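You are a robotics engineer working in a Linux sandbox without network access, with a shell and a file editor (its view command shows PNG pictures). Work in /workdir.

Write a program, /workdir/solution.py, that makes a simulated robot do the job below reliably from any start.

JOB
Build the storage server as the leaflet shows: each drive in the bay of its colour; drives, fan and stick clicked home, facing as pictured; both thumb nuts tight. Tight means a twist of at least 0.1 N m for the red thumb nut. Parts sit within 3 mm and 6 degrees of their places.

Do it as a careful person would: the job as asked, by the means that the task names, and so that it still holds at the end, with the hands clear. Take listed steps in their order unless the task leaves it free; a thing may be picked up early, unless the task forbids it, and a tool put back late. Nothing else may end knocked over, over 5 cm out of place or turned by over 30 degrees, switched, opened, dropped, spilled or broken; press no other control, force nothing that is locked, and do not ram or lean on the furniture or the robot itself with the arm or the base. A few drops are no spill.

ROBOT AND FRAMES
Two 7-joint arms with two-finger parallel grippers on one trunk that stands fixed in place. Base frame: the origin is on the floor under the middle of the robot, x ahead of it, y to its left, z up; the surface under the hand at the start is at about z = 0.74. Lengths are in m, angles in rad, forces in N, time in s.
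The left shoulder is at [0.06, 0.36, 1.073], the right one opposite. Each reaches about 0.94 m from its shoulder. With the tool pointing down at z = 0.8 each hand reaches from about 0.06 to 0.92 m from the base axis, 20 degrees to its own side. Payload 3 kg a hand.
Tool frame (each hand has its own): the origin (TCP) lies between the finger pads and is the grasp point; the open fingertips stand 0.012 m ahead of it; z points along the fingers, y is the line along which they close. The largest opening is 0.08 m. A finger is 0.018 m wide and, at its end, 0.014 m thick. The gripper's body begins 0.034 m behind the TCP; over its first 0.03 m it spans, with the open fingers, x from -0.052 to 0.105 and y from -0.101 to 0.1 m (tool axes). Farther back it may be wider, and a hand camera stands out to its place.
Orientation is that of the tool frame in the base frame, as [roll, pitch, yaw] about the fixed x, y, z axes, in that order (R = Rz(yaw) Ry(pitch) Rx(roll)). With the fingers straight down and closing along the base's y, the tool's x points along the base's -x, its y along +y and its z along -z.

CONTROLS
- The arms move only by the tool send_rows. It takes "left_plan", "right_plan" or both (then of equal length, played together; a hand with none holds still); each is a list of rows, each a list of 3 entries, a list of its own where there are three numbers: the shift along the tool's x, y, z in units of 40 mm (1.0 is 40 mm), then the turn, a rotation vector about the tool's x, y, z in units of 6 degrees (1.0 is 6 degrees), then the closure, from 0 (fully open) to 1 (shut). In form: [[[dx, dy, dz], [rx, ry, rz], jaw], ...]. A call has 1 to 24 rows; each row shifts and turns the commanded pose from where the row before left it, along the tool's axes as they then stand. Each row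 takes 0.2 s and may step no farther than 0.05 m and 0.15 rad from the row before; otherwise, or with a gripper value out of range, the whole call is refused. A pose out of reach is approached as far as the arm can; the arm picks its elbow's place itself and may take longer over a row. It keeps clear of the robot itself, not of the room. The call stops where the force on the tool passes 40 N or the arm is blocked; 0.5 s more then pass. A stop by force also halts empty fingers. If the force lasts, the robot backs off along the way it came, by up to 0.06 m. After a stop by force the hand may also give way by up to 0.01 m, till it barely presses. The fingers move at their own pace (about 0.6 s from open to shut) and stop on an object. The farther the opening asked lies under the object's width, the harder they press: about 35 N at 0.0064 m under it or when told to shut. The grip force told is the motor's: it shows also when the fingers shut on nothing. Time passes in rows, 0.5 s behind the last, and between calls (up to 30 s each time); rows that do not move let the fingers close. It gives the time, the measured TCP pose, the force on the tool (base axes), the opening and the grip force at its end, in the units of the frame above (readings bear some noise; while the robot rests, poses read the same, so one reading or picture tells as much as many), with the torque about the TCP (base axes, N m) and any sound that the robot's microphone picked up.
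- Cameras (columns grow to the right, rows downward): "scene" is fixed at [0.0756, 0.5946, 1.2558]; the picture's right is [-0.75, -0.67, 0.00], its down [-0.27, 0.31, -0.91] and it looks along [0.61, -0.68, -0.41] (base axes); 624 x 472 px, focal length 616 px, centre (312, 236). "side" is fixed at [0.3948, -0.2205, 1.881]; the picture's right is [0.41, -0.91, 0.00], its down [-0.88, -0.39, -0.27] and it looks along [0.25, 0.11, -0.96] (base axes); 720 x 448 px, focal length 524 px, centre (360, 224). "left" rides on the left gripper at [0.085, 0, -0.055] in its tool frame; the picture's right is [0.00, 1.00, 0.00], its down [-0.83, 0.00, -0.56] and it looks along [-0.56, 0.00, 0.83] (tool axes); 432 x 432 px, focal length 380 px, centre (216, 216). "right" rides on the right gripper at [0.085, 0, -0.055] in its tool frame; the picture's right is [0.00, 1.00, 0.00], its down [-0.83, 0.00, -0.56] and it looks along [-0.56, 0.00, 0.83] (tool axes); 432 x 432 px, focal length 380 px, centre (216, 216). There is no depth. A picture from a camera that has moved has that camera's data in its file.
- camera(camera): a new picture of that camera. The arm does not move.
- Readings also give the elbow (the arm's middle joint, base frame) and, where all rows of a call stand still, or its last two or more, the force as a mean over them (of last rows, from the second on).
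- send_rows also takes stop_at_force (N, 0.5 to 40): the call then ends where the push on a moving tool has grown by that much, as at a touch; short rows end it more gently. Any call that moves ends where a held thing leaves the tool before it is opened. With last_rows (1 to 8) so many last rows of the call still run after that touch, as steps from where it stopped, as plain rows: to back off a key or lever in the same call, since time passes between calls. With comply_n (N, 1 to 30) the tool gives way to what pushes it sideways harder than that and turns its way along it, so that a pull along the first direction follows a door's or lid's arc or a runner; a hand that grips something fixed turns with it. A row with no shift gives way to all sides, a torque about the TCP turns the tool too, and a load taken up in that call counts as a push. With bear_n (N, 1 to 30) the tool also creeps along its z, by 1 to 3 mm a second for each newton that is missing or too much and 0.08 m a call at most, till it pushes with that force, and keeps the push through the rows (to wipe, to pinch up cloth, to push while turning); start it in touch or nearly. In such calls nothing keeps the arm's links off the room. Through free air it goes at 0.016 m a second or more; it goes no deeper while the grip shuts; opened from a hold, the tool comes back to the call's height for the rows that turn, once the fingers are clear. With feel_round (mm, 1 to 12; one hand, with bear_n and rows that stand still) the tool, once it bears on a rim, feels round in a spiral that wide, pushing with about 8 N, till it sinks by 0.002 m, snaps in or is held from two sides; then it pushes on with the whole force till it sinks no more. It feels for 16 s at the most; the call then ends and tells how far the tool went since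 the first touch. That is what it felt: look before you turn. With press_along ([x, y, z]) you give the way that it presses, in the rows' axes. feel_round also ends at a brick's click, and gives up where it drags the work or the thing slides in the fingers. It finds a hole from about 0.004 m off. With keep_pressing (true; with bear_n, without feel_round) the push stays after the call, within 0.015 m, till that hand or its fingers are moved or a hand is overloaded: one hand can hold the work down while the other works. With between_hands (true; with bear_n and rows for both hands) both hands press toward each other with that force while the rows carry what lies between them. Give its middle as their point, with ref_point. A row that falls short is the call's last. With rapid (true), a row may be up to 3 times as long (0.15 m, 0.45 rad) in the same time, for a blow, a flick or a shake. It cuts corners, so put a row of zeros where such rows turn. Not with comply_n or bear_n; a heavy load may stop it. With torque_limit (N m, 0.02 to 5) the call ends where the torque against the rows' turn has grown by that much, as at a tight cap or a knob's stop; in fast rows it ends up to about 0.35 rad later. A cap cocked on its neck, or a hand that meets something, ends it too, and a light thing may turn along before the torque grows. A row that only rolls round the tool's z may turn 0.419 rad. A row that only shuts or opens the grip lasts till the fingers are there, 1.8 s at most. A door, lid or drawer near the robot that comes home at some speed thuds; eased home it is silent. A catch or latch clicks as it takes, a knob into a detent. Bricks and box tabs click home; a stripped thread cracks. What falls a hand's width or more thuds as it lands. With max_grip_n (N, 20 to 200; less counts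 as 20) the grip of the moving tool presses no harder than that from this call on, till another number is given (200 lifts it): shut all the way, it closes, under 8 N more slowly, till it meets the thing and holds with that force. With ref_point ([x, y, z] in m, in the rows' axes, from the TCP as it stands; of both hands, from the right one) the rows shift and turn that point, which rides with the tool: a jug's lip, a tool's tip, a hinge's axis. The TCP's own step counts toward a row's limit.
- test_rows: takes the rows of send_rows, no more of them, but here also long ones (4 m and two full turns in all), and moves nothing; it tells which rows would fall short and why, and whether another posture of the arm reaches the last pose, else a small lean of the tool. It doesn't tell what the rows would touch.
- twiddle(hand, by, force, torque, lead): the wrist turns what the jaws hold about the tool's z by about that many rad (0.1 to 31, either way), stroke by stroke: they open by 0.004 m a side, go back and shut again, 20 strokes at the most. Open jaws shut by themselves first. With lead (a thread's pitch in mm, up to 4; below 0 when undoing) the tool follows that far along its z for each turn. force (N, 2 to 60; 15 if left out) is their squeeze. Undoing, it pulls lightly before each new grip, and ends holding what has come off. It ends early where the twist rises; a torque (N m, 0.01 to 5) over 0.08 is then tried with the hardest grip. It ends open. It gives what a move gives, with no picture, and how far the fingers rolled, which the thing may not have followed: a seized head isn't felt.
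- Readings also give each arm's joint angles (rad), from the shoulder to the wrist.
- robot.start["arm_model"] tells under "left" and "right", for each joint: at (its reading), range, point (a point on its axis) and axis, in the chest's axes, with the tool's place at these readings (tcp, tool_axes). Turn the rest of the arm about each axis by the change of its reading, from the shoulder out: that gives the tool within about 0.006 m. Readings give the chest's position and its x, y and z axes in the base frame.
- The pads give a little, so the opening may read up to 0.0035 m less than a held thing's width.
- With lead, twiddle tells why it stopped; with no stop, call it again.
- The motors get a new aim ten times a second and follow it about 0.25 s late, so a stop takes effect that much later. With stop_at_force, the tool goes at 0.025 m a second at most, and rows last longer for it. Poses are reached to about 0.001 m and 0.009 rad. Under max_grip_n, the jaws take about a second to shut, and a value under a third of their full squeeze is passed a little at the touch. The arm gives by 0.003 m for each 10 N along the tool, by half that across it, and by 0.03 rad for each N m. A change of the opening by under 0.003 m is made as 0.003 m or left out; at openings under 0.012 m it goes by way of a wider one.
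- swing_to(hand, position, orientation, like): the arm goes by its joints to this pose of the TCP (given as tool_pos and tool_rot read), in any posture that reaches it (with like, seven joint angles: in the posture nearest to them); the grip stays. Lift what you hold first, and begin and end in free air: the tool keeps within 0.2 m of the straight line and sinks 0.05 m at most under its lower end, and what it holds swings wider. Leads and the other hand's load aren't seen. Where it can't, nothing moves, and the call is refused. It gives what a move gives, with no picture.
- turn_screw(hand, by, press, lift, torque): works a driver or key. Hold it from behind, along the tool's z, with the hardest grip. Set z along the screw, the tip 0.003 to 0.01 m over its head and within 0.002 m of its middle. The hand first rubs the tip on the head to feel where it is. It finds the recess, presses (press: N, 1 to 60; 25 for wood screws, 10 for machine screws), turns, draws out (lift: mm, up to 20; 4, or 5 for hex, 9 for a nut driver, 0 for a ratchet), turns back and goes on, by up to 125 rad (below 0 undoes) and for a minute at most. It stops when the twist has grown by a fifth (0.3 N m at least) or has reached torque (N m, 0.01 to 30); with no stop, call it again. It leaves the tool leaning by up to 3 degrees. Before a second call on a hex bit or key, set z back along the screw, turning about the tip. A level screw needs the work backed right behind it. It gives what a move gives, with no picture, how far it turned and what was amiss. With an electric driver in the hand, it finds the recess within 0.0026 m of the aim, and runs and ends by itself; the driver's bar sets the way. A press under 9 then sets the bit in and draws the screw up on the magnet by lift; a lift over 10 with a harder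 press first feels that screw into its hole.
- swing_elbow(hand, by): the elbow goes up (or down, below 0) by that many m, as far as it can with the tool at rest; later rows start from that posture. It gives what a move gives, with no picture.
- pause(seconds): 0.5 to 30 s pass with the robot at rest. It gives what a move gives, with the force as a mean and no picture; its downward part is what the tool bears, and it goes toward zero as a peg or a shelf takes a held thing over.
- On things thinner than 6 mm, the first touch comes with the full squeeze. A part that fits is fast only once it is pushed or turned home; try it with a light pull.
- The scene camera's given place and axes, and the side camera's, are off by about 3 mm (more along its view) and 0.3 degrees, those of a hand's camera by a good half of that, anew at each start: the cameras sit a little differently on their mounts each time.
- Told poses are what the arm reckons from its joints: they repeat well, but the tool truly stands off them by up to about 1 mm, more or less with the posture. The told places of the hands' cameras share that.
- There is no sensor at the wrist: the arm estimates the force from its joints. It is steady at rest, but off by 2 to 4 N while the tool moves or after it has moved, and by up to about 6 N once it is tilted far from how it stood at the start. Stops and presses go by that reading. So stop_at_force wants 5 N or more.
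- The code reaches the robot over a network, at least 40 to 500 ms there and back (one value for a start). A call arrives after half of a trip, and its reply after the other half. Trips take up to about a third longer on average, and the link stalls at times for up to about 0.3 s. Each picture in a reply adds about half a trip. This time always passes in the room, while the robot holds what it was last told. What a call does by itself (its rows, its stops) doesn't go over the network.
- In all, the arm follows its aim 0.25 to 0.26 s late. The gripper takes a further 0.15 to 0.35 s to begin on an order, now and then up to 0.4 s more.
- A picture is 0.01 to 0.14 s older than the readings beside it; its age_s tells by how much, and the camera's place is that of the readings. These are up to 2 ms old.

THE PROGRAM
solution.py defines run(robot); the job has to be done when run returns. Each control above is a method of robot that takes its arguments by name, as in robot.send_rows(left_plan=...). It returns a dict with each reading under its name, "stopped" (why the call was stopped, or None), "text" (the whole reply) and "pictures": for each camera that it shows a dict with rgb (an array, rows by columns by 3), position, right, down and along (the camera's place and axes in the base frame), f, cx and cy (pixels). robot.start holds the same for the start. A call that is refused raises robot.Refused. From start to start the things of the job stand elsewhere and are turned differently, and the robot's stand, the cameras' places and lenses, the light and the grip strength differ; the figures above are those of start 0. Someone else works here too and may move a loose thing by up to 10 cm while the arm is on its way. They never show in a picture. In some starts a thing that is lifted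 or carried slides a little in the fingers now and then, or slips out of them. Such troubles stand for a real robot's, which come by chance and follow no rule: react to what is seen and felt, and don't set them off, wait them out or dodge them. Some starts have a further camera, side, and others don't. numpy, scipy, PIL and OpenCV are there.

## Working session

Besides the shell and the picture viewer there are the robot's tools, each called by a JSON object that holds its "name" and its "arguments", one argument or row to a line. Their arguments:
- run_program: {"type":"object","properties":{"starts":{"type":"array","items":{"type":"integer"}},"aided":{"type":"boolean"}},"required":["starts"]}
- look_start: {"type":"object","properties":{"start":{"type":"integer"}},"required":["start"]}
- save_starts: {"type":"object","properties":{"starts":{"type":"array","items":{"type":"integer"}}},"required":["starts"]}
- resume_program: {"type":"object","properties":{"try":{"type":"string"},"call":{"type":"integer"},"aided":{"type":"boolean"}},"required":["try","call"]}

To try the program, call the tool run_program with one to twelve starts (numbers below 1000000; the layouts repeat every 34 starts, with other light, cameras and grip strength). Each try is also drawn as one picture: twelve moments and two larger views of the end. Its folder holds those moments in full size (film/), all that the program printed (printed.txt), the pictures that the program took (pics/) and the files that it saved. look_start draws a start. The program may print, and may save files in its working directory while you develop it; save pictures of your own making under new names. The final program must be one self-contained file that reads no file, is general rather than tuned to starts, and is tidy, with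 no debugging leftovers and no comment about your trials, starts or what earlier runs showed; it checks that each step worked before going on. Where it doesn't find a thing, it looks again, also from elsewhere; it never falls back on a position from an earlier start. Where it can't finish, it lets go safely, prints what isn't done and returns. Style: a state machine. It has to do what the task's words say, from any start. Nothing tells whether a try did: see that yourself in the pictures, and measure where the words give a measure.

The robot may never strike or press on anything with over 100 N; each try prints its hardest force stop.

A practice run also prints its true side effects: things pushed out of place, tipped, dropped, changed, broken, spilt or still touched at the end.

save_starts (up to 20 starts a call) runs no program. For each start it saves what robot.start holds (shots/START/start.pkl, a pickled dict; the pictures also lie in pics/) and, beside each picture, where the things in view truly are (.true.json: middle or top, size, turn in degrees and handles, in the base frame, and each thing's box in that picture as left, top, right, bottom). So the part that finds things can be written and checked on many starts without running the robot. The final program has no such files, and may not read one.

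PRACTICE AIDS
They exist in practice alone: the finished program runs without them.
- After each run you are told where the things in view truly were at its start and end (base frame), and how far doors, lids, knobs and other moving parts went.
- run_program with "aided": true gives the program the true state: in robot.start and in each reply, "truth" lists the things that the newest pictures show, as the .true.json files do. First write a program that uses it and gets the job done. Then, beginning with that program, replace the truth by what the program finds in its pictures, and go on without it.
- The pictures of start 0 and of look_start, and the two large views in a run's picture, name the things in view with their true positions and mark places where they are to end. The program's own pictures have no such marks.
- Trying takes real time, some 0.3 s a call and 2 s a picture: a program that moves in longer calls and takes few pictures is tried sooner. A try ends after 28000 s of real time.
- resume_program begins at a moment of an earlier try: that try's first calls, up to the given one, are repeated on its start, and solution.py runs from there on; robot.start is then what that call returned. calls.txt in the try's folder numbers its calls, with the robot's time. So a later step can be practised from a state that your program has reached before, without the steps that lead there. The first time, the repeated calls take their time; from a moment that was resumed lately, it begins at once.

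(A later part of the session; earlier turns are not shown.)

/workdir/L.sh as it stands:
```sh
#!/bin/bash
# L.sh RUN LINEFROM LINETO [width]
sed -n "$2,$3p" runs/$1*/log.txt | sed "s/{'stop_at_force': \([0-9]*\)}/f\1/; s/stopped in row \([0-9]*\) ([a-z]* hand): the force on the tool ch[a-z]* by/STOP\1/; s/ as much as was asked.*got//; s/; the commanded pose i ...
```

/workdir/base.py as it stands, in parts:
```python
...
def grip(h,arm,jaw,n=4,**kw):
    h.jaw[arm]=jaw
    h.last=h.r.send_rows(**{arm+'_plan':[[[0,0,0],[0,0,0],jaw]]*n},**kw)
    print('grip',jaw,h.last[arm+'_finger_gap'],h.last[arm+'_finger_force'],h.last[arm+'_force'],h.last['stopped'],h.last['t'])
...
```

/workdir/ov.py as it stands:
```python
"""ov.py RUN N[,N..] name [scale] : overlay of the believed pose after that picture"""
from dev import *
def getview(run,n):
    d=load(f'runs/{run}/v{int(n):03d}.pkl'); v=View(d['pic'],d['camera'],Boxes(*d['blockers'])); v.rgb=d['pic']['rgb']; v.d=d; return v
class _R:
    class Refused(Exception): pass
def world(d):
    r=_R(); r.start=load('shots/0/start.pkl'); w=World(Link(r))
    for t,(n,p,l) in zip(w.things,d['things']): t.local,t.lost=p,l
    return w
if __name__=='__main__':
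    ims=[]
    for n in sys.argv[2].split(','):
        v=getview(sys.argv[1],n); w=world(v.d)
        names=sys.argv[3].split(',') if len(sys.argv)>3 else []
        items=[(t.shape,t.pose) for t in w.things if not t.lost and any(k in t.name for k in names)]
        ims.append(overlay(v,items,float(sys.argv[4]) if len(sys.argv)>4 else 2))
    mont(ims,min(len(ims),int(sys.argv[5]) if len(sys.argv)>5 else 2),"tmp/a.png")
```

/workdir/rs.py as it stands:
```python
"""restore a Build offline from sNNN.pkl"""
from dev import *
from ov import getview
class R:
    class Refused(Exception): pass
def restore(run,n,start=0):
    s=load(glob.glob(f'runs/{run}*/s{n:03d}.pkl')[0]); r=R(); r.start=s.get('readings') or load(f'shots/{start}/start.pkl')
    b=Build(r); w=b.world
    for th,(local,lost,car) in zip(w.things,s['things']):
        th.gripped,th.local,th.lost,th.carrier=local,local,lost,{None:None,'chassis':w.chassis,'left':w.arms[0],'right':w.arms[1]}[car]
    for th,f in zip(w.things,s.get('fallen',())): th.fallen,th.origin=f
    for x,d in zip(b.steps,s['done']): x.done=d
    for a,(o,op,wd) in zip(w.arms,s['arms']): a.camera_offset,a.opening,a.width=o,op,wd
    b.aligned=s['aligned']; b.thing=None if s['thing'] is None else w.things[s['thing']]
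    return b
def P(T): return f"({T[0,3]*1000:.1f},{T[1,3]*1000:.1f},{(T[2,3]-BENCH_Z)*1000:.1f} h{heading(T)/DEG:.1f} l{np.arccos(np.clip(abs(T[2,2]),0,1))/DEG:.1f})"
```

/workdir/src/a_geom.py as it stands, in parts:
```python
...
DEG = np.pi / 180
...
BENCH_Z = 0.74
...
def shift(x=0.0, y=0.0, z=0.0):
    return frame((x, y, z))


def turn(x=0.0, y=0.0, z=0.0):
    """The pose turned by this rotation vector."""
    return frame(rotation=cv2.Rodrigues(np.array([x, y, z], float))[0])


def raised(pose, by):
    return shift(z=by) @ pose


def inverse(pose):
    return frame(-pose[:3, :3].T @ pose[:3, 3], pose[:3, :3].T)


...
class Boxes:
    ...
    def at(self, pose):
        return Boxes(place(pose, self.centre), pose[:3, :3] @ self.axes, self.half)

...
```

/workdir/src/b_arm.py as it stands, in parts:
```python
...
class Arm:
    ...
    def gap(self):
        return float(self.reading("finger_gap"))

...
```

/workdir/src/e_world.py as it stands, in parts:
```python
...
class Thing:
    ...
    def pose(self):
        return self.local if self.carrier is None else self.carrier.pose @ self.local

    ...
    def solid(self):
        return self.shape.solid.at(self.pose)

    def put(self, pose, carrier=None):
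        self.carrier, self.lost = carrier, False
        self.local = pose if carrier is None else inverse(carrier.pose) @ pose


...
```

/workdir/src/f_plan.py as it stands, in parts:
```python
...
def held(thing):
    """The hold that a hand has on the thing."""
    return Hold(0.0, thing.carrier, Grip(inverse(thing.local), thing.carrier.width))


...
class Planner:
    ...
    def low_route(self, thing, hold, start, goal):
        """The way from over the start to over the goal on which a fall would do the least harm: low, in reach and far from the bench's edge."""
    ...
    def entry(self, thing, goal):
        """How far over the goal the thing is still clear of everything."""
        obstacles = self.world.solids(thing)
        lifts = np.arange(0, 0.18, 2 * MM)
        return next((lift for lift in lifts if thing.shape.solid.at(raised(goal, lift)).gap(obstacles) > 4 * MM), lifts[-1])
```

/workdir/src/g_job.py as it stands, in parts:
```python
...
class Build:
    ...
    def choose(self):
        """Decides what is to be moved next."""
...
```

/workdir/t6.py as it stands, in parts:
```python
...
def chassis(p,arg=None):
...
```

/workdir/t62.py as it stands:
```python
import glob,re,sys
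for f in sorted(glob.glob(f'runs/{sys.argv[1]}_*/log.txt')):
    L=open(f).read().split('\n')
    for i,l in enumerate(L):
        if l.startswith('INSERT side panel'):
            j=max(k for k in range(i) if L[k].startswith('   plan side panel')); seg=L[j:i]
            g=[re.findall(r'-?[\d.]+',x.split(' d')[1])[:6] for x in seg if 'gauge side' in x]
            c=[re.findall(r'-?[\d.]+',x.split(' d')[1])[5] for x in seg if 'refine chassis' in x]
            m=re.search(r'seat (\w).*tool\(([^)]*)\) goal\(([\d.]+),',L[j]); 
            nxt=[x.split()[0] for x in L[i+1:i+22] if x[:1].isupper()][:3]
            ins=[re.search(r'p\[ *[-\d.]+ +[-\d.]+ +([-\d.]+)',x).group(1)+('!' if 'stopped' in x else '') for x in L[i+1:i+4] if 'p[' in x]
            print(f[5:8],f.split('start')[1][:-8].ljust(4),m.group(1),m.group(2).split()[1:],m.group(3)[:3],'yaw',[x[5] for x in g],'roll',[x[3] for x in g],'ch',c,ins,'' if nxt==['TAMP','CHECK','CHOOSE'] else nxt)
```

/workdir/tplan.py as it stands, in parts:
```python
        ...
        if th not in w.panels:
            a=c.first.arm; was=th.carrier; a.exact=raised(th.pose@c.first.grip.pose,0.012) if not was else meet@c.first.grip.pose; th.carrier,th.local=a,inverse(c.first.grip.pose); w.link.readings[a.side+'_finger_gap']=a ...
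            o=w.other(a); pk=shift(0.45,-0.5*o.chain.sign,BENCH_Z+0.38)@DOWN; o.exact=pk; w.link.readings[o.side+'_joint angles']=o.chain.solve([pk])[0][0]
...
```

```bash
cd /workdir; for r in 1074 1076 1077 1078 1080 1081 1082 1083 1085; do echo == $r; grep -n "TROUBLE" runs/039_start$r/log.txt | cut -c1-90 | head -7; done
```

```text
== 1074
284:TROUBLE the fan did not reach its place
303:TROUBLE the fan did not reach its place
336:TROUBLE the fan is not home
381:TROUBLE the fan is not home
411:TROUBLE the fan did not reach its place
573:TROUBLE the side panel is not home
== 1076
310:TROUBLE the fan did not reach its place
== 1077
654:TROUBLE the boot stick is not home
740:TROUBLE the boot stick is not home
771:TROUBLE not found: boot stick
804:TROUBLE not found: boot stick
837:TROUBLE not found: boot stick
866:TROUBLE not found: boot stick
884:TROUBLE no way to take the boot stick
== 1078
236:TROUBLE the fan slipped out
444:TROUBLE the right hand did not get through: stopped in row 4 (right hand): the force o
459:TROUBLE the lid did not reach its place
511:TROUBLE the thumb nut is not home
514:TROUBLE no way to take the thumb nut
517:TROUBLE no way to take the thumb nut
520:TROUBLE no way to take the thumb nut
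== 1080
516:TROUBLE the thumb nut did not reach its place
== 1081
114:TROUBLE the thumb nut slipped out
291:TROUBLE the yellow drive slipped out
502:TROUBLE the dust filter slipped out
537:TROUBLE the dust filter slipped out
558:TROUBLE no way to take the dust filter
561:TROUBLE no way to take the dust filter
564:TROUBLE no way to take the dust filter
== 1082
617:TROUBLE the boot stick slipped out
639:TROUBLE no way to take the boot stick
642:TROUBLE no way to take the boot stick
645:TROUBLE no way to take the boot stick
648:TROUBLE no way to take the boot stick
651:TROUBLE no way to take the boot stick
654:TROUBLE no way to take the boot stick
== 1083
264:TROUBLE the left hand missed the fan
364:TROUBLE the fan is not home
623:TROUBLE the thumb nut is not home
643:TROUBLE no way to take the thumb nut
646:TROUBLE no way to take the thumb nut
649:TROUBLE no way to take the thumb nut
652:TROUBLE no way to take the thumb nut
== 1085
586:TROUBLE the boot stick did not reach its place
```

```bash
cd /workdir && ./L.sh 039_start1074 262 340 150; echo; ./L.sh 039_start1076 295 330 150
```

```text
 gauge fan 0.96 (697.3,-40.3,256.5 h179.8 l41.0) d[-0.1 -1.3 -0.1][-0.3 0.1 0. ]
 #157 t494 r 24 p[467.2 -470.3 376.5] F[0.4 0.5 -0.2] gap29.0/0 
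 #158 t495 r 2 p[451.1 -501.2 379.2] F[2.4 -0.6 0.6] gap29.0/0 
CHOOSE 
 plan fan seat left cost0.00 tool(679.5,32.2,306.5 h-113.7 l54.6) goal(617.4,-216.4,40.9 h-89.5 l0.2) 
CARRY fan
 #159 t505 l 24 f12 p[691.8 95.5 174.3] F[1.2 -2.6 -1.4] gap24.1/44 
 #160 t511 l 24 f12 p[692.2 11.1 174.7] F[2.4 1. -1. ] gap24.1/44 
 #161 t519 l 24 f12 p[682.6 -148.5 175.2] F[0.1 0.5 -1.9] gap24.1/44 
 #162 t525 l 13 f12 p[592.7 -214.3 165.4] F[0.1 -0.5 -1.7] gap24.1/44 
 gauge fan 0.89 (619.2,-215.1,79.3 h-89.4 l0.0) d[-0.2 0.1 0.1][0. 0.1 -0.1]
 refine chassis 0.64 (616.6,-130.3,0.3 h-89.6 l0.2) d[0.9 -0.1 -0.4][-0.1 0.2 -0.1]
 #164 t528 l 5 f8 p[591.6 -217.6 136.3] F[1.4 1.3 0.4] gap24.1/44 
 gauge fan 0.89 (617.1,-217.6,49.8 h-89.5 l0.0) d[-0.2 -0.2 -0.1][-0.1 0.1 -0.1]
 refine chassis 0.65 (616.5,-130.4,0.5 h-89.6 l0.3) d[0.1 -0.1 0.3][-0.1 0. -0. ]
INSERT fan
 #166 t535 l 24 f20 p[583.3 -218.1 131.7] F[1.2 0.2 0.6] gap24.1/44 
 #167 t540 l 24 f20 p[582.9 -217.5 124.7] F[2. 0.8 -1.5] gap24.1/44 
 #168 t544 l 14 f20 p[589.9 -217.1 127. ] F[-0.4 0.2 -2.1] gap24.1/44 
 #169 t546 l 4 f9 p[591. -218. 126.9] F[-0.3 0.7 -2. ] gap24.1/44 STOP4
TROUBLE the fan did not reach its place
RECOVER fan
 #170 t549 l 12 p[590.7 -217.4 261.5] F[0.4 0.4 -2.8] gap24.1/44 
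CHOOSE 
 plan fan seat left cost0.00 tool(590.7,-217.4,261.6 h0.5 l14.7) goal(617.2,-217.5,40.4 h-89.6 l0.3) 
CARRY fan
 #171 t555 l 10 f12 p[591. -217.3 157.3] F[-0.1 0.4 0.9] gap24.1/45 
 gauge fan 0.9 (617.7,-217.9,71.7 h-89.8 l0.0) d[-0. 1.1 0.4][0.6 0. 0. ]
 refine chassis 0.69 (616.6,-130.2,0.7 h-89.6 l0.3) d[-0.2 0.1 0.2][-0. -0. 0.]
 #173 t557 l 4 f8 p[591.8 -217.5 136.2] F[0.7 -0.5 -1.2] gap24.1/44 
 gauge fan 0.87 (618.3,-216.8,50.4 h-89.7 l0.0) d[-0.1 0.2 0.2][0.1 0.1 0. ]
 refine chassis 0.65 (616.5,-130.1,0.6 h-89.6 l0.3) d[-0. -0.1 -0.1][-0. 0. -0.]
INSERT fan
 #175 t564 l 24 f20 p[584.3 -217.2 130.9] F[1.4 0.9 -1. ] gap24.1/45 
 #176 t569 l 24 f20 p[579.9 -217.4 123.2] F[3. 0.5 -0.9] gap24.1/45 
 #177 t573 l 16 f20 p[587.9 -217.3 126.2] F[-0.9 0. -2.1] gap24.1/44 
 #178 t575 l 4 f9 p[590.3 -217.7 126.7] F[-5.4 5. 3.3] gap24.1/44 
TROUBLE the fan did not reach its place
RECOVER fan
 #179 t578 l 12 p[590.8 -216.9 257.3] F[0.9 1.2 -1.9] gap24.1/44 
CHOOSE 
 plan fan seat left cost0.00 tool(590.8,-216.9,257.4 h0.6 l13.9) goal(617.2,-217.2,40.4 h-89.6 l0.3) 
CARRY fan
 #180 t583 l 10 f12 p[591.3 -217.3 156.7] F[0.2 0.1 -1.3] gap24.1/44 
 gauge fan 0.95 (620.6,-217.3,72.0 h-89.7 l0.4) d[0.1 2.9 0.9][2.3 -0.1 -0.1]
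 refine chassis 0.69 (616.5,-130.2,0.6 h-89.6 l0.3) d[0.1 -0.1 0. ][-0. -0. -0.]
 #182 t586 l 5 f8 p[592. -216.9 136.9] F[0.1 0. 0.8] gap24.1/44 
 gauge fan 0.92 (617.8,-217.1,51.2 h-89.8 l0.0) d[-0.1 0.2 0.1][0.1 0.1 -0.1]
 refine chassis 0.67 (616.5,-130.2,0.7 h-89.6 l0.3) d[0. 0.1 0.1][-0. 0. -0.]
INSERT fan
 #184 t592 l 24 f20 p[586.4 -217.8 131.8] F[0.6 0.7 0.2] gap24.1/44 
 #185 t598 l 24 f20 p[578.7 -216.7 123.2] F[3.6 1.4 -1.7] gap24.1/44 
 #186 t602 l 18 f20 p[586.8 -217.3 125.7] F[-1.2 -0.6 -1.9] gap24.1/44 
 #187 t604 l 4 f9 p[591.1 -217.5 125.6] F[-1.6 0.8 0.6] gap24.1/44 
 #188 t606 l 2 p[591.8 -217.7 124.4] F[-0.9 1.1 -1.3] gap29.3/0 
 #189 t608 l 9 p[591.3 -217.7 188.6] F[-0.3 0.9 -2.7] gap29.3/0 
PRESS fan
 #190 t614 l 24 p[484.6 321.3 329.6] F[1.2 -1.9 -2. ] gap29.3/0 
 #191 t616 l 8 p[449.6 501.3 378. ] F[0.5 0.5 -2. ] gap29.3/0 
 #192 t620 r 16 p[617.1 -217.5 186.8] F[1.8 -1.4 0.5] gap0.0/35 
 #193 t624 r 7 f8 p[618.3 -217.1 138.5] F[0.9 -0.8 2.3] gap0.0/35 
 #194 t629 r 24 f34 p[617.5 -217.2 131.5] F[-0.8 -1.2 6.4] gap0.0/34 STOP24
 #195 t632 r 16 f40 p[619.7 -217.8 132.3] F[-1.6 -0.4 6.8] gap0.0/0 stopped in row 13 (right hand): the force on the tool passed its limit at 45 N (th
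 #196 t635 r 8 p[618.4 -217.6 184.8] F[0.8 -1. -1.2] gap0.0/0 
CHECK fan
 refine chassis 0.66 (616.5,-129.6,0.6 h-89.5 l0.3) d[-0.6 -0. -0.1][0.2 0.1 0.2]
 locate fan True [0.73, 0.22, 0.24, 0.19, 0.33, 0.38, 0.52] (622.9,-216.3,36.7 h-89.7 l12.1) d[-0.4 5.5 8.4][12.2 0.2 -0.2]
TROUBLE the fan is not home
RECOVER fan
CHOOSE 
 plan fan seat left cost2.21 tool(579.4,-217.1,115.4 h0.1 l27.1) goal(617.3,-216.7,40.3 h-89.5 l0.3) 
PICK fan

 #174 t522 l 24 p[691. -16.5 239.4] F[-0.3 -2.3 0.2] gap24.5/30 
 #175 t525 l 13 p[652.7 -154.3 240. ] F[1. -0.9 -1. ] gap24.5/30 
 #176 t529 l 7 f12 p[640.9 -167.7 175.5] F[0.3 -3.1 -0.8] gap24.5/30 
 gauge fan 0.89 (668.0,-168.7,89.7 h-91.0 l0.0) d[-0.7 1.1 -0.1][0.7 0.5 -0.2]
 refine chassis 0.57 (668.1,-81.0,0.7 h-90.5 l0.3) d[-0.1 0.1 -0.6][-0.2 0.1 -0. ]
 #178 t532 l 6 f8 p[641.6 -167.4 137.9] F[0. -1.9 0.4] gap24.5/31 
 gauge fan 0.88 (667.4,-168.0,51.2 h-90.1 l0.0) d[-0.6 0.2 -0. ][0.1 0.4 -0. ]
 refine chassis 0.58 (668.3,-81.0,0.9 h-90.6 l0.5) d[-0. 0.1 0.2][-0.2 -0. -0.1]
INSERT fan
 #180 t537 l 24 f20 p[633.4 -164.8 133.4] F[1.1 -1. -1.3] gap24.5/31 
 #181 t543 l 24 f20 p[633.7 -165.3 126.4] F[3.8 -2.4 -1.9] gap24.5/30 
 #182 t546 l 13 f20 p[640.4 -165.1 128.2] F[-0.3 -3.3 -2. ] gap24.5/30 
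 #183 t548 l 4 f9 p[641.5 -166.6 128.5] F[-3.4 0.3 1. ] gap24.5/31 STOP4
TROUBLE the fan did not reach its place
RECOVER fan
 #184 t551 l 12 p[641.6 -165.3 262.3] F[2.2 -0.7 -1.2] gap24.5/31 
CHOOSE 
 plan fan seat left cost0.00 tool(641.6,-165.3,262.3 h-0.0 l13.6) goal(667.6,-167.9,41.3 h-90.6 l0.5) 
CARRY fan
 #185 t556 l 10 f12 p[643. -167.4 157.9] F[0.9 -0.6 -0.6] gap24.5/31 
 gauge fan 0.94 (669.2,-169.0,71.6 h-90.5 l0.0) d[-0.1 1.2 0.3][0.9 0.1 0.1]
 refine chassis 0.59 (667.8,-80.7,1.3 h-90.5 l0.4) d[-0.3 -0.5 0.4][0. 0. 0.1]
 #187 t558 l 4 f8 p[642.3 -165.7 138.8] F[-1. -1.5 1.4] gap24.5/31 
 gauge fan 0.92 (667.7,-167.0,52.2 h-90.5 l0.0) d[-0.1 0.3 0.1][0.2 0.1 -0. ]
 refine chassis 0.57 (667.9,-80.7,1.2 h-90.5 l0.5) d[-0.1 0.1 -0.1][-0. -0. 0.]
INSERT fan
 #189 t564 l 24 f20 p[637. -165.9 134.5] F[1.2 -2.6 -1.3] gap24.5/31 
 #190 t569 l 24 f20 p[632.5 -166.1 126.5] F[3.6 -1. -0.7] gap24.5/30 
 #191 t573 l 16 f20 p[639.9 -165.9 128.9] F[2. 1. -1.1] gap24.5/31 
 #192 t574 l 4 f9 p[641.7 -166.3 126.1] F[1.1 1.3 0.3] gap24.5/31 
 #193 t575 l 2 p[642.4 -167.1 126. ] F[1.1 -0.3 0.3] gap29.2/0 
 #194 t578 l 9 p[642.6 -167.3 189.5] F[0.6 -0.5 -1.1] gap29.2/0 
```

```bash
cd /workdir && ./L.sh 039_start1078 420 512 150
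```

```text
 #248 t728 l 21 p[447.9 500.8 378.8] F[0.6 1.1 -2.4] gap0.0/26 
 #249 t734 r 24 p[782.9 -411.9 226.8] F[-1.3 0.7 3.2] gap36.0/0 
 #250 t736 r 6 p[865.6 -388.4 188.9] F[-1.1 -1.2 1.8] gap36.0/0 
 locate lid True [0.82] (866.8,-387.5,0.2 h-17.3 l0.1) d[0.7 -0.2 0.1][-0. -0. -0.]
 #252 t742 r 13 f10 p[866.9 -387.3 61.1] F[0.9 0.9 2.4] gap36.0/0 
 locate lid True [0.25, 0.36, 0.67] (817.4,-342.6,0.2 h-17.3 l0.2) d[-60.6 28.3 0.1][0.2 0.1 -0.1]
 #254 t749 r 12 p[867.2 -387.4 188.8] F[0. -0.2 2.2] gap36.0/0 
CHOOSE 
 plan lid seat right cost0.44 tool(817.3,-342.7,22.2 h-17.3 l0.2) goal(616.3,-27.3,133.3 h-90.0 l0.2) 
PICK lid
 #255 t752 r 4 p[817.2 -342.6 186.2] F[-0.4 -1.7 2.9] gap36.0/0 
 locate lid True [0.83] (818.7,-343.1,0.2 h-17.3 l0.1) d[1.4 -0. -0. ][-0.1 -0. -0. ]
 #257 t759 r 13 f10 p[818.6 -343.7 63.3] F[0.9 0.5 0.9] gap36.0/0 
 locate lid True [0.77] (818.0,-342.8,0.2 h-17.4 l0.1) d[-0.7 0. -0. ][-0.2 0. -0. ]
 #259 t762 r 6 f10 p[818.1 -343.1 21.9] F[1.5 0.4 1.7] gap36.0/0 
 #260 t764 r 2 p[818.4 -343.2 21.6] F[1.5 0.2 1. ] gap16.0/27 
 #261 t766 r 8 f25 p[818.7 -343.2 33.5] F[0.1 0.1 -3. ] gap16.0/27 
CARRY lid
 #262 t772 r 24 p[749.8 -209.3 42.8] F[7.1 -18.5 1.4] gap16.7/29 
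 #263 t773 r 24 p[753. -190.3 48.9] F[1.3 -1. -2.9] gap16.0/27 stopped in row 4 (right hand): the force on the tool passed its limit at 40 N (the read
TROUBLE the right hand did not get through: stopped in row 4 (right hand): the force on the tool passed its limit at 40 N (the readings are from after
RECOVER lid
 #264 t776 r 13 p[753. -191.4 199.3] F[0.3 -0.1 -3.4] gap16.0/27 
CHOOSE 
 plan lid seat right cost0.00 tool(753.0,-191.4,199.3 h-88.7 l1.0) goal(616.3,-27.3,133.3 h-90.0 l0.2) 
CARRY lid
 #265 t787 r 22 f12 p[616.5 -27.3 182.4] F[1.1 0.8 -2.2] gap16.0/27 
 gauge lid 0.15 (615.4,-26.9,161.0 h-89.7 l0.0) d[0.1 0.1 -0. ][-0.1 0.2 0.6]
 #267 t790 r 3 f8 p[617.2 -27.9 171. ] F[4. 0.1 -2.1] gap16.0/27 
 gauge lid 0.17 (617.2,-27.3,149.7 h-89.3 l0.0) d[0.1 0.1 0. ][0.1 -0.2 0.3]
INSERT lid
 #269 t793 r 12 f9 p[616. -27.5 159.1] F[1.4 0.6 -0.7] gap16.0/27 STOP12
 #270 t810 r 2 {'bear_n': 8, 'feel_round': 5} p[611.3 -24.7 158.2] F[-0.3 -2.4 5.5] gap16.0/28 the right tool went since the first touch: [-0.0049, 0.
TROUBLE the lid did not reach its place
RECOVER lid
 #271 t813 r 8 p[611.8 -24. 193.8] F[2. 0.1 -1.7] gap16.0/27 
CHOOSE 
 plan lid seat right cost0.00 tool(611.8,-24.0,193.8 h-91.2 l0.0) goal(616.3,-27.3,133.3 h-90.0 l0.2) 
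CARRY lid
 #272 t815 r 2 f12 p[615.7 -26.5 182. ] F[1.2 -0.3 -2.5] gap16.0/27 
 gauge lid 0.18 (615.4,-26.1,160.7 h-89.8 l0.0) d[0.1 -0.2 -0. ][0.1 0. -0.1]
 #274 t818 r 3 f8 p[616.3 -27.9 171.1] F[1.3 0.4 -0.8] gap16.0/27 
 gauge lid 0.17 (615.6,-27.5,149.8 h-90.3 l0.0) d[0.1 -0. -0. ][-0. 0. 0.]
INSERT lid
 #276 t821 r 12 f9 p[617. -27.1 158.3] F[0.1 -0.5 0.4] gap16.0/27 STOP12
 #277 t839 r 2 {'bear_n': 8, 'feel_round': 5} p[612. -27.1 157.1] F[0. -1.9 5.7] gap16.0/27 the right tool went since the first touch: [-0.0053, 0.000
 #278 t841 r 2 p[611.6 -27.2 157.2] F[0.5 0.3 1. ] gap20.0/0 
 #279 t843 r 6 p[612. -26.4 185. ] F[1.8 0.1 0.9] gap20.0/0 
CHECK lid
 refine chassis 0.0 (616.1,-27.0,0.4 h-90.0 l0.2) d[0. 0. -0.4][0. 0. 0.]
 locate lid False [0.48, 0.34, 0.4] (616.3,-27.3,132.9 h-90.0 l0.2) d[0. 0. 0.][0. 0. 0.]
CHOOSE 
 plan thumb nut seat right cost0.87 tool(545.6,-407.4,13.5 h180.0 l0.0) goal(616.3,-144.4,135.6 h-90.0 l0.2) 
PICK thumb nut
 #281 t853 r 19 p[546.3 -407.2 185.2] F[1.4 -0.2 2.5] gap37.9/0 
 locate thumb nut True [0.77, 0.78, 0.57, 0.52, 0.6, 0.6, 0.55, 0.5, 0.51, 0.52, 0.6, 0.6, 0.5, 0.58, 0.62] (545.6,-407.8,0.0 h-90.0 l0.1) d[0.5 0. 0.
 #283 t861 r 13 f10 p[546.7 -407.9 53.7] F[0.5 0.7 2.6] gap37.9/0 
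 locate thumb nut True [0.8, 0.8, 0.66, 0.58, 0.66, 0.59, 0.5, 0.5, 0.5, 0.46, 0.53, 0.55, 0.52, 0.55, 0.68] (546.5,-407.9,0.0 h-90.0 l0.0) d[0.1 0.9 
 #285 t866 r 6 f10 p[546.4 -408. 13. ] F[1. 0.3 1.4] gap37.9/0 
 #286 t868 r 2 p[546.5 -408. 13.1] F[1.8 1. 0.4] gap17.4/25 
 #287 t870 r 8 f25 p[546.2 -408.1 25.2] F[0.1 -0.8 1.9] gap17.4/25 
CARRY thumb nut
 #288 t876 r 24 p[716.3 -251.2 47.1] F[1.1 -0.7 2.5] gap17.4/26 
 #289 t882 r 24 p[615.8 -145. 170.1] F[1.6 0.3 1.3] gap17.4/24 
 gauge thumb nut 0.57 (615.6,-145.0,157.2 h-90.1 l0.0) d[-0. -0.1 -0. ][-0.4 0. -0. ]
 refine chassis 0.02 (616.4,-27.1,0.6 h-90.0 l0.2) d[0.1 0.3 0.2][-0. 0. 0.]
 #291 t884 r 3 f8 p[616.8 -144.9 162.7] F[0.8 0.3 2.2] gap17.4/26 
 gauge thumb nut 0.53 (615.9,-144.9,149.7 h-90.1 l0.0) d[0.1 -0.3 0. ][-0.5 -0.1 0. ]
 refine chassis 0.01 (616.0,-27.6,0.1 h-90.0 l0.2) d[0.5 -0.4 -0.6][-0. 0. -0.]
INSERT thumb nut
 #293 t887 r 11 f9 p[617.3 -144.9 145.2] F[1.1 -0.5 2.5] gap17.4/25 heard: thud
SCREW thumb nut
 #294 t908 r twiddle {'by': 20, 'force': 15, 'torque': 0.2, 'lead': 0.8} p[617.5 -144.5 141.6] F[1.7 1.2 2.8] gap0.0/21 heard: thud | fingers rolled: 
 #295 t910 r 8 p[617.7 -144.2 187.5] F[0.8 0.6 1.7] gap30.0/0 
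CHECK thumb nut
 refine chassis 0.07 (614.4,-27.6,0.7 h-90.2 l0.2) d[-0. -1.5 0.7][0. -0. -0.2]
 locate thumb nut True [0.06, 0.0, 0.0, 0.0, 0.0, 0.0, 0.0, 0.0, 0.0, 0.0, 0.0, 0.0, 0.0, 0.0, 0.0, 0.68, 0.48, 0.53, 0.49, 0.49, 0.52, 0.4, 0.41, 0.4
TROUBLE the thumb nut is not home
RECOVER thumb nut
```

```bash
cd /workdir && cat > tmp/x.py <<'EOF'
from rs import *
b=restore('039_start1078',254); w=b.world; st=b.choose(); c=b.plan; th=b.thing; a=c.first.arm
v=getview('039_start1078',258) if 0 else None
th.put(shift(0.818,-0.3428,BENCH_Z)@turn(z=-17.4*DEG)); a.exact=raised(th.pose@c.first.grip.pose,0.012); th.carrier,th.local=a,inverse(c.first.grip.pose); w.link.readings[a.side+'_finger_gap']=a.width=0.016
r=b.planner.low_route(th,held(th),a.pose,raised(c.goal@c.first.grip.pose,b.planner.entry(th,c.goal)))
for k,p in enumerate(r.poses[:34]):
    s=th.shape.solid.at(p@th.local); print(k,P(p@th.local),[(t.name,round(s.gap(t.solid)*1000)) for t in w.things if t is not th and s.gap(t.solid)<0.02 and t is not w.bench])
print(P(w.chassis.pose))
EOF
PYTHONPATH=$PYTHONPATH:. python tmp/x.py; ls runs/039_start1078/ | grep -v pkl; grep -n "^ *26[123]\b" runs/039_start1078/calls.txt | cut -c1-300
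```

```text
0 (818.0,-342.8,18.9 h-17.4 l0.0) [('panel rack', 17)]
1 (807.1,-337.8,18.9 h-17.4 l0.0) [('panel rack', 16)]
2 (803.0,-334.1,18.9 h-22.2 l0.0) [('panel rack', 16)]
3 (799.4,-330.5,18.9 h-27.4 l0.0) [('panel rack', 16)]
4 (795.8,-327.0,18.9 h-32.5 l0.0) [('panel rack', 16)]
5 (792.3,-323.4,18.9 h-37.7 l0.0) [('panel rack', 15)]
6 (788.7,-319.8,18.9 h-42.9 l0.1) [('panel rack', 15)]
7 (785.1,-316.3,18.9 h-48.1 l0.1) [('panel rack', 16)]
8 (781.6,-312.7,18.9 h-53.3 l0.1) [('panel rack', 16)]
9 (778.0,-309.1,18.9 h-58.4 l0.1) [('panel rack', 16)]
10 (774.4,-305.5,18.9 h-63.6 l0.1) [('panel rack', 16)]
11 (770.9,-302.0,18.9 h-68.8 l0.1) [('panel rack', 16)]
12 (767.3,-298.4,18.9 h-74.0 l0.1) [('panel rack', 18)]
13 (760.2,-291.3,18.9 h-75.5 l0.1) [('panel rack', 16)]
14 (754.4,-285.5,18.9 h-78.2 l0.1) [('chassis', 12), ('panel rack', 16)]
15 (750.8,-281.9,18.9 h-83.4 l0.2) [('chassis', 3)]
16 (747.2,-278.3,18.9 h-88.6 l0.2) [('chassis', 4)]
17 (746.3,-268.7,18.9 h-90.0 l0.2) [('chassis', 6), ('side panel', 18)]
18 (746.3,-256.7,18.9 h-90.0 l0.2) [('chassis', 6), ('side panel', 18)]
19 (746.3,-244.7,18.9 h-90.0 l0.2) [('chassis', 6), ('side panel', 18)]
20 (746.3,-232.8,18.9 h-90.0 l0.2) [('chassis', 6), ('side panel', 18)]
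21 (746.3,-220.8,18.9 h-90.0 l0.2) [('chassis', 6), ('side panel', 18)]
22 (746.3,-208.8,18.9 h-90.0 l0.2) [('chassis', 6), ('side panel', 18)]
23 (746.3,-196.9,18.9 h-90.0 l0.2) [('chassis', 6), ('side panel', 18)]
24 (746.3,-184.9,18.9 h-90.0 l0.2) [('chassis', 6), ('side panel', 18)]
25 (746.3,-172.9,18.9 h-90.0 l0.2) [('chassis', 6), ('side panel', 18)]
26 (746.3,-167.3,25.2 h-90.0 l0.2) [('chassis', 6), ('side panel', 18)]
27 (746.3,-167.3,37.2 h-90.0 l0.2) [('chassis', 9), ('side panel', 18)]
28 (746.3,-167.3,49.2 h-90.0 l0.2) [('chassis', 14), ('side panel', 18)]
29 (746.3,-167.3,61.1 h-90.0 l0.2) [('chassis', 17), ('side panel', 18)]
30 (742.9,-164.0,68.4 h-90.0 l0.2) [('side panel', 14)]
31 (736.3,-157.3,70.9 h-90.0 l0.2) [('side panel', 8)]
32 (736.3,-157.3,82.9 h-90.0 l0.2) [('side panel', 8)]
33 (736.3,-146.9,84.4 h-90.0 l0.2) [('side panel', 8)]
(616.1,-27.0,0.8 h-90.0 l0.2)
calls.txt
film
film.png
log.txt
pics
printed.txt
solution.py
261:261 765.8 s send_rows
262:262 771.6 s send_rows
263:263 773.1 s send_rows
```

```bash
cd /workdir && ./L.sh 039_start1074 545 600 140; python t62.py 'runs/039*' | tail -30
```

```text
 gauge side panel 0.0 (562.9,-130.1,51.0 h-89.5 l0.0) d[0. 0. 0.][0. -0. 0.]
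 refine chassis 0.53 (616.6,-129.4,0.8 h-89.5 l0.3) d[-0.3 0.3 -0.1][-0. 0.1 -0. ]
INSERT side panel
 #323 t1010 r 24 f20 p[564.1 -213.6 142.8] F[2.3 -1.8 0.5] gap2.9/45 
 #324 t1016 r 24 f20 p[564.5 -213.9 132.4] F[0.5 3.1 3.3] gap2.9/45 
 #325 t1020 r 15 f20 p[564.3 -205.8 129.8] F[1.7 -1.9 0.6] gap2.9/45 
 #326 t1022 r 7 f9 p[564.4 -203.3 126.6] F[1.9 -1.6 0.6] gap2.9/44 STOP7
 #327 t1024 r 2 p[564.2 -202.3 126.1] F[1.3 0.2 1.7] gap13.0/0 
 #328 t1026 r 9 p[563.8 -202.9 186.4] F[0.1 -0.5 -1.4] gap13.0/0 
TAMP side panel
 #329 t1030 r 17 p[449.5 -500.3 380.6] F[2. 0.2 -1.9] gap13.0/0 
 #330 t1032 r swing_to {'position': [0.4495, -0.5003, 1.1206], 'orientation': [3.141, 0.004, 3.138], 'like': [-0.3465438086225544, -0.446033
 #331 t1038 l 23 p[564.4 -129.6 186.7] F[-1.3 1.7 -1. ] gap0.0/33 
 #332 t1040 l 6 f8 p[563.5 -131. 150.8] F[0.3 1.4 4.6] gap0.0/33 
 #333 t1043 l 12 f14 p[564.9 -130.6 150.7] F[-0.1 1.5 1.4] gap0.0/32 STOP10
 #334 t1045 l 8 p[563.2 -131. 186.7] F[1.2 0.6 -2.6] gap0.0/34 
CHECK side panel
 refine chassis 0.5 (616.0,-130.5,0.8 h-89.8 l0.2) d[1.1 -0.6 0. ][-0. -0.1 -0.2]
TAMP side panel
 #336 t1047 l 2 p[563.3 -131.2 187.8] F[1.1 0.8 -2.7] gap0.0/33 
 #337 t1050 l 6 f8 p[564.5 -131. 151. ] F[-0.6 0.3 1.5] gap0.0/33 STOP6
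 #338 t1053 l 12 f14 p[563.1 -131.5 150.7] F[-0.5 0. -0.3] gap0.0/33 STOP10
 #339 t1056 l 8 p[561.7 -131.5 186.5] F[-1.3 1.7 -2.5] gap0.0/33 
CHECK side panel
 refine chassis 0.53 (616.0,-130.6,0.5 h-89.8 l0.1) d[0.1 -0. -0.3][0. -0.1 -0. ]
TROUBLE the side panel is not home
RECOVER side panel
CHOOSE 
 plan side panel seat right cost0.80 tool(563.4,-203.1,124.4 h-89.8 l14.9) goal(563.0,-130.9,28.6 h-89.8 l0.1) 
PICK side panel
 #341 t1062 l 24 p[452.7 500.8 381.1] F[1. 0.5 -1.8] gap0.0/33 
 #342 t1067 r 18 p[563.2 -202.2 189.6] F[1.1 -1.1 -1.3] gap22.9/0 
 locate side panel True (563.0,-130.9,28.6 h-89.8 l0.1) d[0. 0. 0.][0. 0. 0.]
 #344 t1070 r 5 f10 p[563.5 -203.6 163.4] F[2.2 -1.3 0.5] gap22.9/0 
 locate side panel True (563.0,-130.9,28.6 h-89.8 l0.1) d[0. 0. 0.][0. 0. 0.]
 #346 t1073 r 6 f10 p[563.7 -203.7 123.7] F[2. -2. 2.] gap22.9/0 
 #347 t1075 r 2 p[563.9 -203.6 123.8] F[2.7 0.6 2.8] gap2.9/45 
 #348 t1077 r 7 f25 p[564. -203.2 135.1] F[1.7 -1.1 -3.7] gap2.9/44 
REGRIP side panel
 #349 t1080 r 12 p[564.4 -203.3 271.3] F[1.1 -1.9 -2.6] gap2.9/45 
 #350 t1086 r 12 f8 p[553.9 -203.9 154. ] F[1.1 -1.2 0.5] gap2.9/45 
 #351 t1091 r 19 f14 p[554.9 -203.1 123.7] F[0.3 -2. 5.2] gap2.9/45 
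 #352 t1093 r 2 p[554.9 -203.2 123.7] F[0.4 -1.9 -0.3] gap13.0/0 
 #353 t1094 r 3 f8 p[553.7 -203.1 121.9] F[3.2 0. 1.4] gap13.0/0 
 #354 t1096 r 2 p[553.8 -203.1 122. ] F[3. 0. 1.9] gap2.9/45 
 #355 t1099 r 13 p[553.4 -203.9 268.1] F[2.3 -1.4 -1.6] gap2.9/45 
CHOOSE 
 plan side panel seat right cost0.00 tool(553.4,-203.9,268.1 h-89.9 l15.1) goal(563.0,-130.9,28.6 h-89.8 l0.1) 
CARRY side panel
 #356 t1100 r 2 p[564. -202.5 268.7] F[-0.2 -1. -1.4] gap2.9/45 
```

```bash
cd /workdir && ./L.sh 039_start1077 618 742 135 | grep -v "^ #[0-9]* t[0-9]* [lr] [0-9]* p"; echo; ./L.sh 039_start1085 570 610 135
```

```text
 gauge boot stick 0.0 (595.8,-218.0,55.6 h-86.7 l0.0) d[0. 0. 0.][0. -0. 0.]
 refine chassis 0.0 (669.6,-127.4,0.5 h-86.6 l0.2) d[0. 0. 0.][0. 0. 0.]
 #373 t1354 l 4 f8 p[594.7 -216.8 77. ] F[-0.5 0.5 1.4] gap18.0/20 
 gauge boot stick 0.0 (596.7,-217.2,42.4 h-86.7 l0.0) d[0. 0. 0.][-0. -0. 0.]
 refine chassis 0.0 (669.6,-127.4,0.5 h-86.6 l0.2) d[0. 0. 0.][0. 0. 0.]
INSERT boot stick
 #375 t1356 l 11 f9 p[593.5 -217.7 72.6] F[-1.7 -1.2 0. ] gap18.0/20 STOP9
 #376 t1364 l 2 {'bear_n': 8, 'feel_round': 5} p[587.1 -222.9 61.9] F[-1. 1.2 0.6] gap18.0/20 the left tool went since the first touch:
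 #377 t1367 l 11 f34 p[593.9 -217.5 61.4] F[-7.1 5.5 13.5] gap18.0/20 
PRESS boot stick
 #381 t1378 l 11 f8 p[595.6 -216.9 90.6] F[0.1 0.3 0.8] gap0.0/20 
 #382 t1384 l 24 f34 p[597.7 -216.7 70. ] F[-0.5 1.1 -0.4] gap0.0/20 
 #383 t1385 l 3 f40 p[596.2 -217.3 69. ] F[-1. 0.9 0.1] gap0.0/21 
CHECK boot stick
 refine chassis 0.66 (670.9,-128.2,0.7 h-86.7 l0.2) d[0.9 1.2 0.2][0. -0. -0.]
 locate boot stick True [0.48, 0.0, 0.0, 0.0, 0.45, 0.19, 0.3, 0.16, 0.11, 0.27] (596.2,-217.7,28.7 h-92.2 l0.8) d[-0. -0.7 0.4][0.1 0.
PRESS boot stick
 #386 t1395 l 11 f8 p[597.3 -217.3 91.4] F[-0.9 1.5 -0.1] gap0.0/20 
 #387 t1400 l 24 f34 p[597.8 -218. 70.9] F[-1. 0.8 0.2] gap0.0/21 
 #388 t1401 l 1 f34 p[597.9 -217.7 69.7] F[-0.8 0.3 -0.1] gap0.0/20 
 #389 t1402 l 3 f40 p[597.9 -217.7 69.9] F[-1.4 0.7 -0.1] gap0.0/20 
CHECK boot stick
 refine chassis 0.63 (672.2,-127.6,5.9 h-86.3 l0.1) d[-0.6 1.4 5.2][-0.2 -0.1 0.3]
 locate boot stick True [0.49, 0.0, 0.0, 0.0, 0.43, 0.31, 0.33, 0.31, 0.1, 0.29] (598.9,-217.8,34.0 h-93.5 l0.8) d[0.3 0.1 0.1][0.5 0.7
TROUBLE the boot stick is not home
RECOVER boot stick
CHOOSE 
 plan boot stick seat left cost1.66 tool(598.7,-218.2,69.0 h-4.0 l33.4) goal(598.9,-217.5,33.8 h-86.3 l0.1) 
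PICK boot stick
 locate boot stick True [0.56, 0.0, 0.0, 0.0, 0.56, 0.31, 0.52, 0.28, 0.14, 0.2] (597.7,-218.2,34.1 h-91.4 l1.5) d[0.4 -1.2 0.1][-1.1 -
 #394 t1415 l 10 f10 p[596.5 -215.6 108.8] F[-0.9 0.4 0.4] gap38.0/0 
 locate boot stick False [0.0, 0.0, 0.0, 0.0, 0.0, 0.0, 0.0, 0.0, 0.0, 0.0] (597.7,-218.2,34.1 h-91.4 l1.5) d[0. 0. 0.][0. 0. 0.]
CHOOSE 
SURVEY 
 #401 t1433 l swing_to {'position': [0.4507, 0.5011, 1.1221], 'orientation': [3.138, 0.005, 3.136], 'like': [-0.34535070657835054, -0.4
 locate boot stick True [0.31, 0.0, 0.06, 0.07, 0.24, 0.51, 0.45, 0.0, 0.0, 0.19] (629.8,-223.1,41.8 h-96.5 l86.5) d[4.3 32. 8. ][94.1 
CHOOSE 
 plan boot stick seat left cost6.06 tool(594.3,-219.5,51.3 h170.7 l43.6) goal(598.9,-217.5,33.8 h93.7 l0.1) 
PICK boot stick
 #417 t1487 l 13 f10 p[594.2 -220.6 91.5] F[-0.7 0.7 -1.1] gap21.6/0 
 locate boot stick True [0.48, 0.08, 0.0, 0.0, 0.0, 0.45, 0.44, 0.0, 0.0, 0.0] (629.9,-220.7,47.4 h-93.8 l81.5) d[-2.6 5.4 -0.2][4.9 2.
 #419 t1492 l 9 f10 p[593.5 -218.3 53.8] F[-0.7 0.9 -1.6] gap21.6/0 
 #421 t1495 l 8 f25 p[593.2 -218.7 65.4] F[-0.5 1. -1.7] gap17.2/21 
CARRY boot stick
 #424 t1509 l 14 f12 p[586.3 -218.2 97.1] F[-1.4 0.5 -0.8] gap17.2/22 
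 gauge boot stick 0.33 (598.5,-218.1,62.0 h93.3 l0.0) d[0.1 0.5 -0.4][0.5 -0.1 -0.2]
 refine chassis 0.18 (672.4,-127.0,0.8 h-86.7 l0.0) d[-0.5 0.2 -5.1][0. -0. -0.4]
 #426 t1512 l 4 f8 p[585.3 -216.8 78. ] F[-1. 1.2 0.3] gap17.2/21 
 gauge boot stick 0.31 (598.1,-216.7,42.9 h93.4 l0.0) d[-0. -0. 0.][-0. -0. -0.]
 refine chassis 0.18 (670.7,-127.4,1.0 h-86.5 l0.0) d[0.3 -1.7 0.2][-0. -0.1 0.2]
INSERT boot stick
 #428 t1515 l 11 f9 p[584.9 -216.9 62.1] F[-0.5 1.5 -0.9] gap17.2/21 
 #429 t1517 l 10 f34 p[585.7 -218.3 60.3] F[-5.1 4.9 10.8] gap17.2/22 
PRESS boot stick
 #436 t1544 l 11 f8 p[599.4 -217.7 91.8] F[-0.1 0.5 -1.3] gap0.0/19 
 #437 t1550 l 24 f34 p[598. -217.5 70.7] F[-1.8 0.9 -0.4] gap0.0/19 heard: thud, thud
 #438 t1551 l 3 f40 p[598.5 -216.3 70.8] F[-0.3 0.7 0.2] gap0.0/19 
CHECK boot stick
 refine chassis 0.87 (670.7,-126.5,1.3 h-86.6 l0.1) d[-1. -0. 0.3][-0. -0. -0.1]
 locate boot stick False [0.06, 0.0, 0.0, 0.0, 0.0, 0.0, 0.0, 0.0, 0.0, 0.0] (596.9,-216.0,29.4 h93.4 l0.1) d[0. 0. 0.][0. 0. 0.]
PRESS boot stick
 #445 t1576 l 11 f8 p[597.1 -217.1 91.3] F[-0.5 0.6 -0.4] gap0.0/19 
 #446 t1581 l 23 f34 p[598.3 -215.3 72.4] F[-0.4 1.2 0.3] gap0.0/19 
 #447 t1582 l 4 f40 p[598.2 -216.3 69.6] F[-1. 1.2 -0.5] gap0.0/19 
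CHECK boot stick
 refine chassis 0.77 (670.4,-126.4,1.2 h-86.6 l0.1) d[-0.1 -0.3 -0.1][-0. -0. 0.]
 locate boot stick False [0.06, 0.0, 0.0, 0.0, 0.0, 0.0, 0.0, 0.0, 0.0, 0.0] (596.7,-216.0,29.4 h93.4 l0.1) d[0. 0. 0.][0. 0. 0.]
TROUBLE the boot stick is not home
RECOVER boot stick
CHOOSE 

 #343 t1256 l 2 p[760.6 205.4 39.5] F[-1.5 -0.2 1. ] gap18.0/35 
 #344 t1258 l 8 f25 p[760.2 205.6 51.7] F[-0.8 -0.2 0.2] gap18.0/36 
CARRY boot stick
 #345 t1263 l 24 p[588.6 70.6 76.9] F[-1.8 0.6 1.9] gap18.0/35 
 #346 t1269 l 24 p[580.2 -197.2 90.1] F[0.7 0.2 0.2] gap18.0/36 
 #347 t1270 l 2 p[589.6 -216.9 90.2] F[-0.8 -0.3 -1.1] gap18.0/35 
 gauge boot stick 0.0 (587.5,-216.3,54.9 h-89.1 l0.1) d[0. 0. 0.][0. 0. 0.]
 refine chassis 0.0 (664.9,-129.5,0.9 h-89.3 l0.3) d[0. -0. -0.6][0. 0. 0.]
 #349 t1271 l 4 f8 p[589. -215.9 77.8] F[-1.7 -1. 1. ] gap18.0/35 
 gauge boot stick 0.0 (587.1,-215.5,42.2 h-89.1 l0.0) d[0. 0. 0.][-0. 0. 0.]
 refine chassis 0.0 (664.9,-129.5,0.9 h-89.3 l0.3) d[0. 0. 0.][0. 0. 0.]
INSERT boot stick
 #351 t1274 l 11 f9 p[589.4 -215.3 69.5] F[-0.4 -0.4 1.8] gap18.0/35 STOP9
 #352 t1280 l 2 {'bear_n': 8, 'feel_round': 5} p[588.5 -214.7 68.5] F[-0.8 0. 0.1] gap18.0/35 the left tool went since the first touch:
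TROUBLE the boot stick did not reach its place
RECOVER boot stick
 #353 t1284 l 13 p[588.4 -214.5 209.7] F[-1.4 0.2 0.6] gap18.0/36 
CHOOSE 
 plan boot stick seat left cost0.00 tool(588.4,-214.5,209.7 h0.3 l34.3) goal(586.8,-215.6,28.2 h-89.3 l0.3) 
CARRY boot stick
 #354 t1289 l 11 f12 p[588.5 -215.3 91.2] F[-0.2 0.8 0.7] gap18.0/35 
 gauge boot stick 0.0 (586.4,-214.6,55.9 h-89.6 l0.0) d[0. 0. 0.][0. 0. -0.]
 refine chassis 0.0 (664.9,-129.5,0.9 h-89.3 l0.3) d[0. 0. 0.][0. 0. 0.]
 #356 t1291 l 4 f8 p[588.7 -215.7 78.2] F[-1.7 0.8 1.4] gap18.0/35 
 gauge boot stick 0.0 (586.8,-215.3,43.1 h-89.1 l0.0) d[0. 0. 0.][0. 0. -0.]
 refine chassis 0.0 (664.9,-129.5,0.9 h-89.3 l0.3) d[0. 0. 0.][0. 0. 0.]
INSERT boot stick
 #358 t1294 l 11 f9 p[589.2 -215.4 71.9] F[-1.3 2.1 0.4] gap18.0/35 STOP9
 #359 t1311 l 2 {'bear_n': 8, 'feel_round': 5} p[585.2 -213.8 66.7] F[6.3 -7.8 5.9] gap18.0/35 the left tool went since the first touch
 #360 t1315 l 17 f34 p[585.9 -215. 62.7] F[-3.8 0. 23.6] gap18.0/36 heard: snap
 #361 t1316 l 2 p[585.9 -215. 62.6] F[-0.9 -1.8 0.4] gap22.0/0 
 #362 t1320 l 12 p[586.5 -213. 175.4] F[0. -0.3 1. ] gap22.0/0 
CHECK boot stick
 refine chassis 0.47 (665.7,-126.4,6.2 h-89.4 l0.2) d[-3.1 0.9 5.3][-0.2 -0.1 -0.1]
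 locate boot stick True [0.54] (586.8,-213.6,34.3 h-85.6 l1.3) d[1.3 -0.8 0.5][0.6 -1.3 3.8]
CHOOSE 
```

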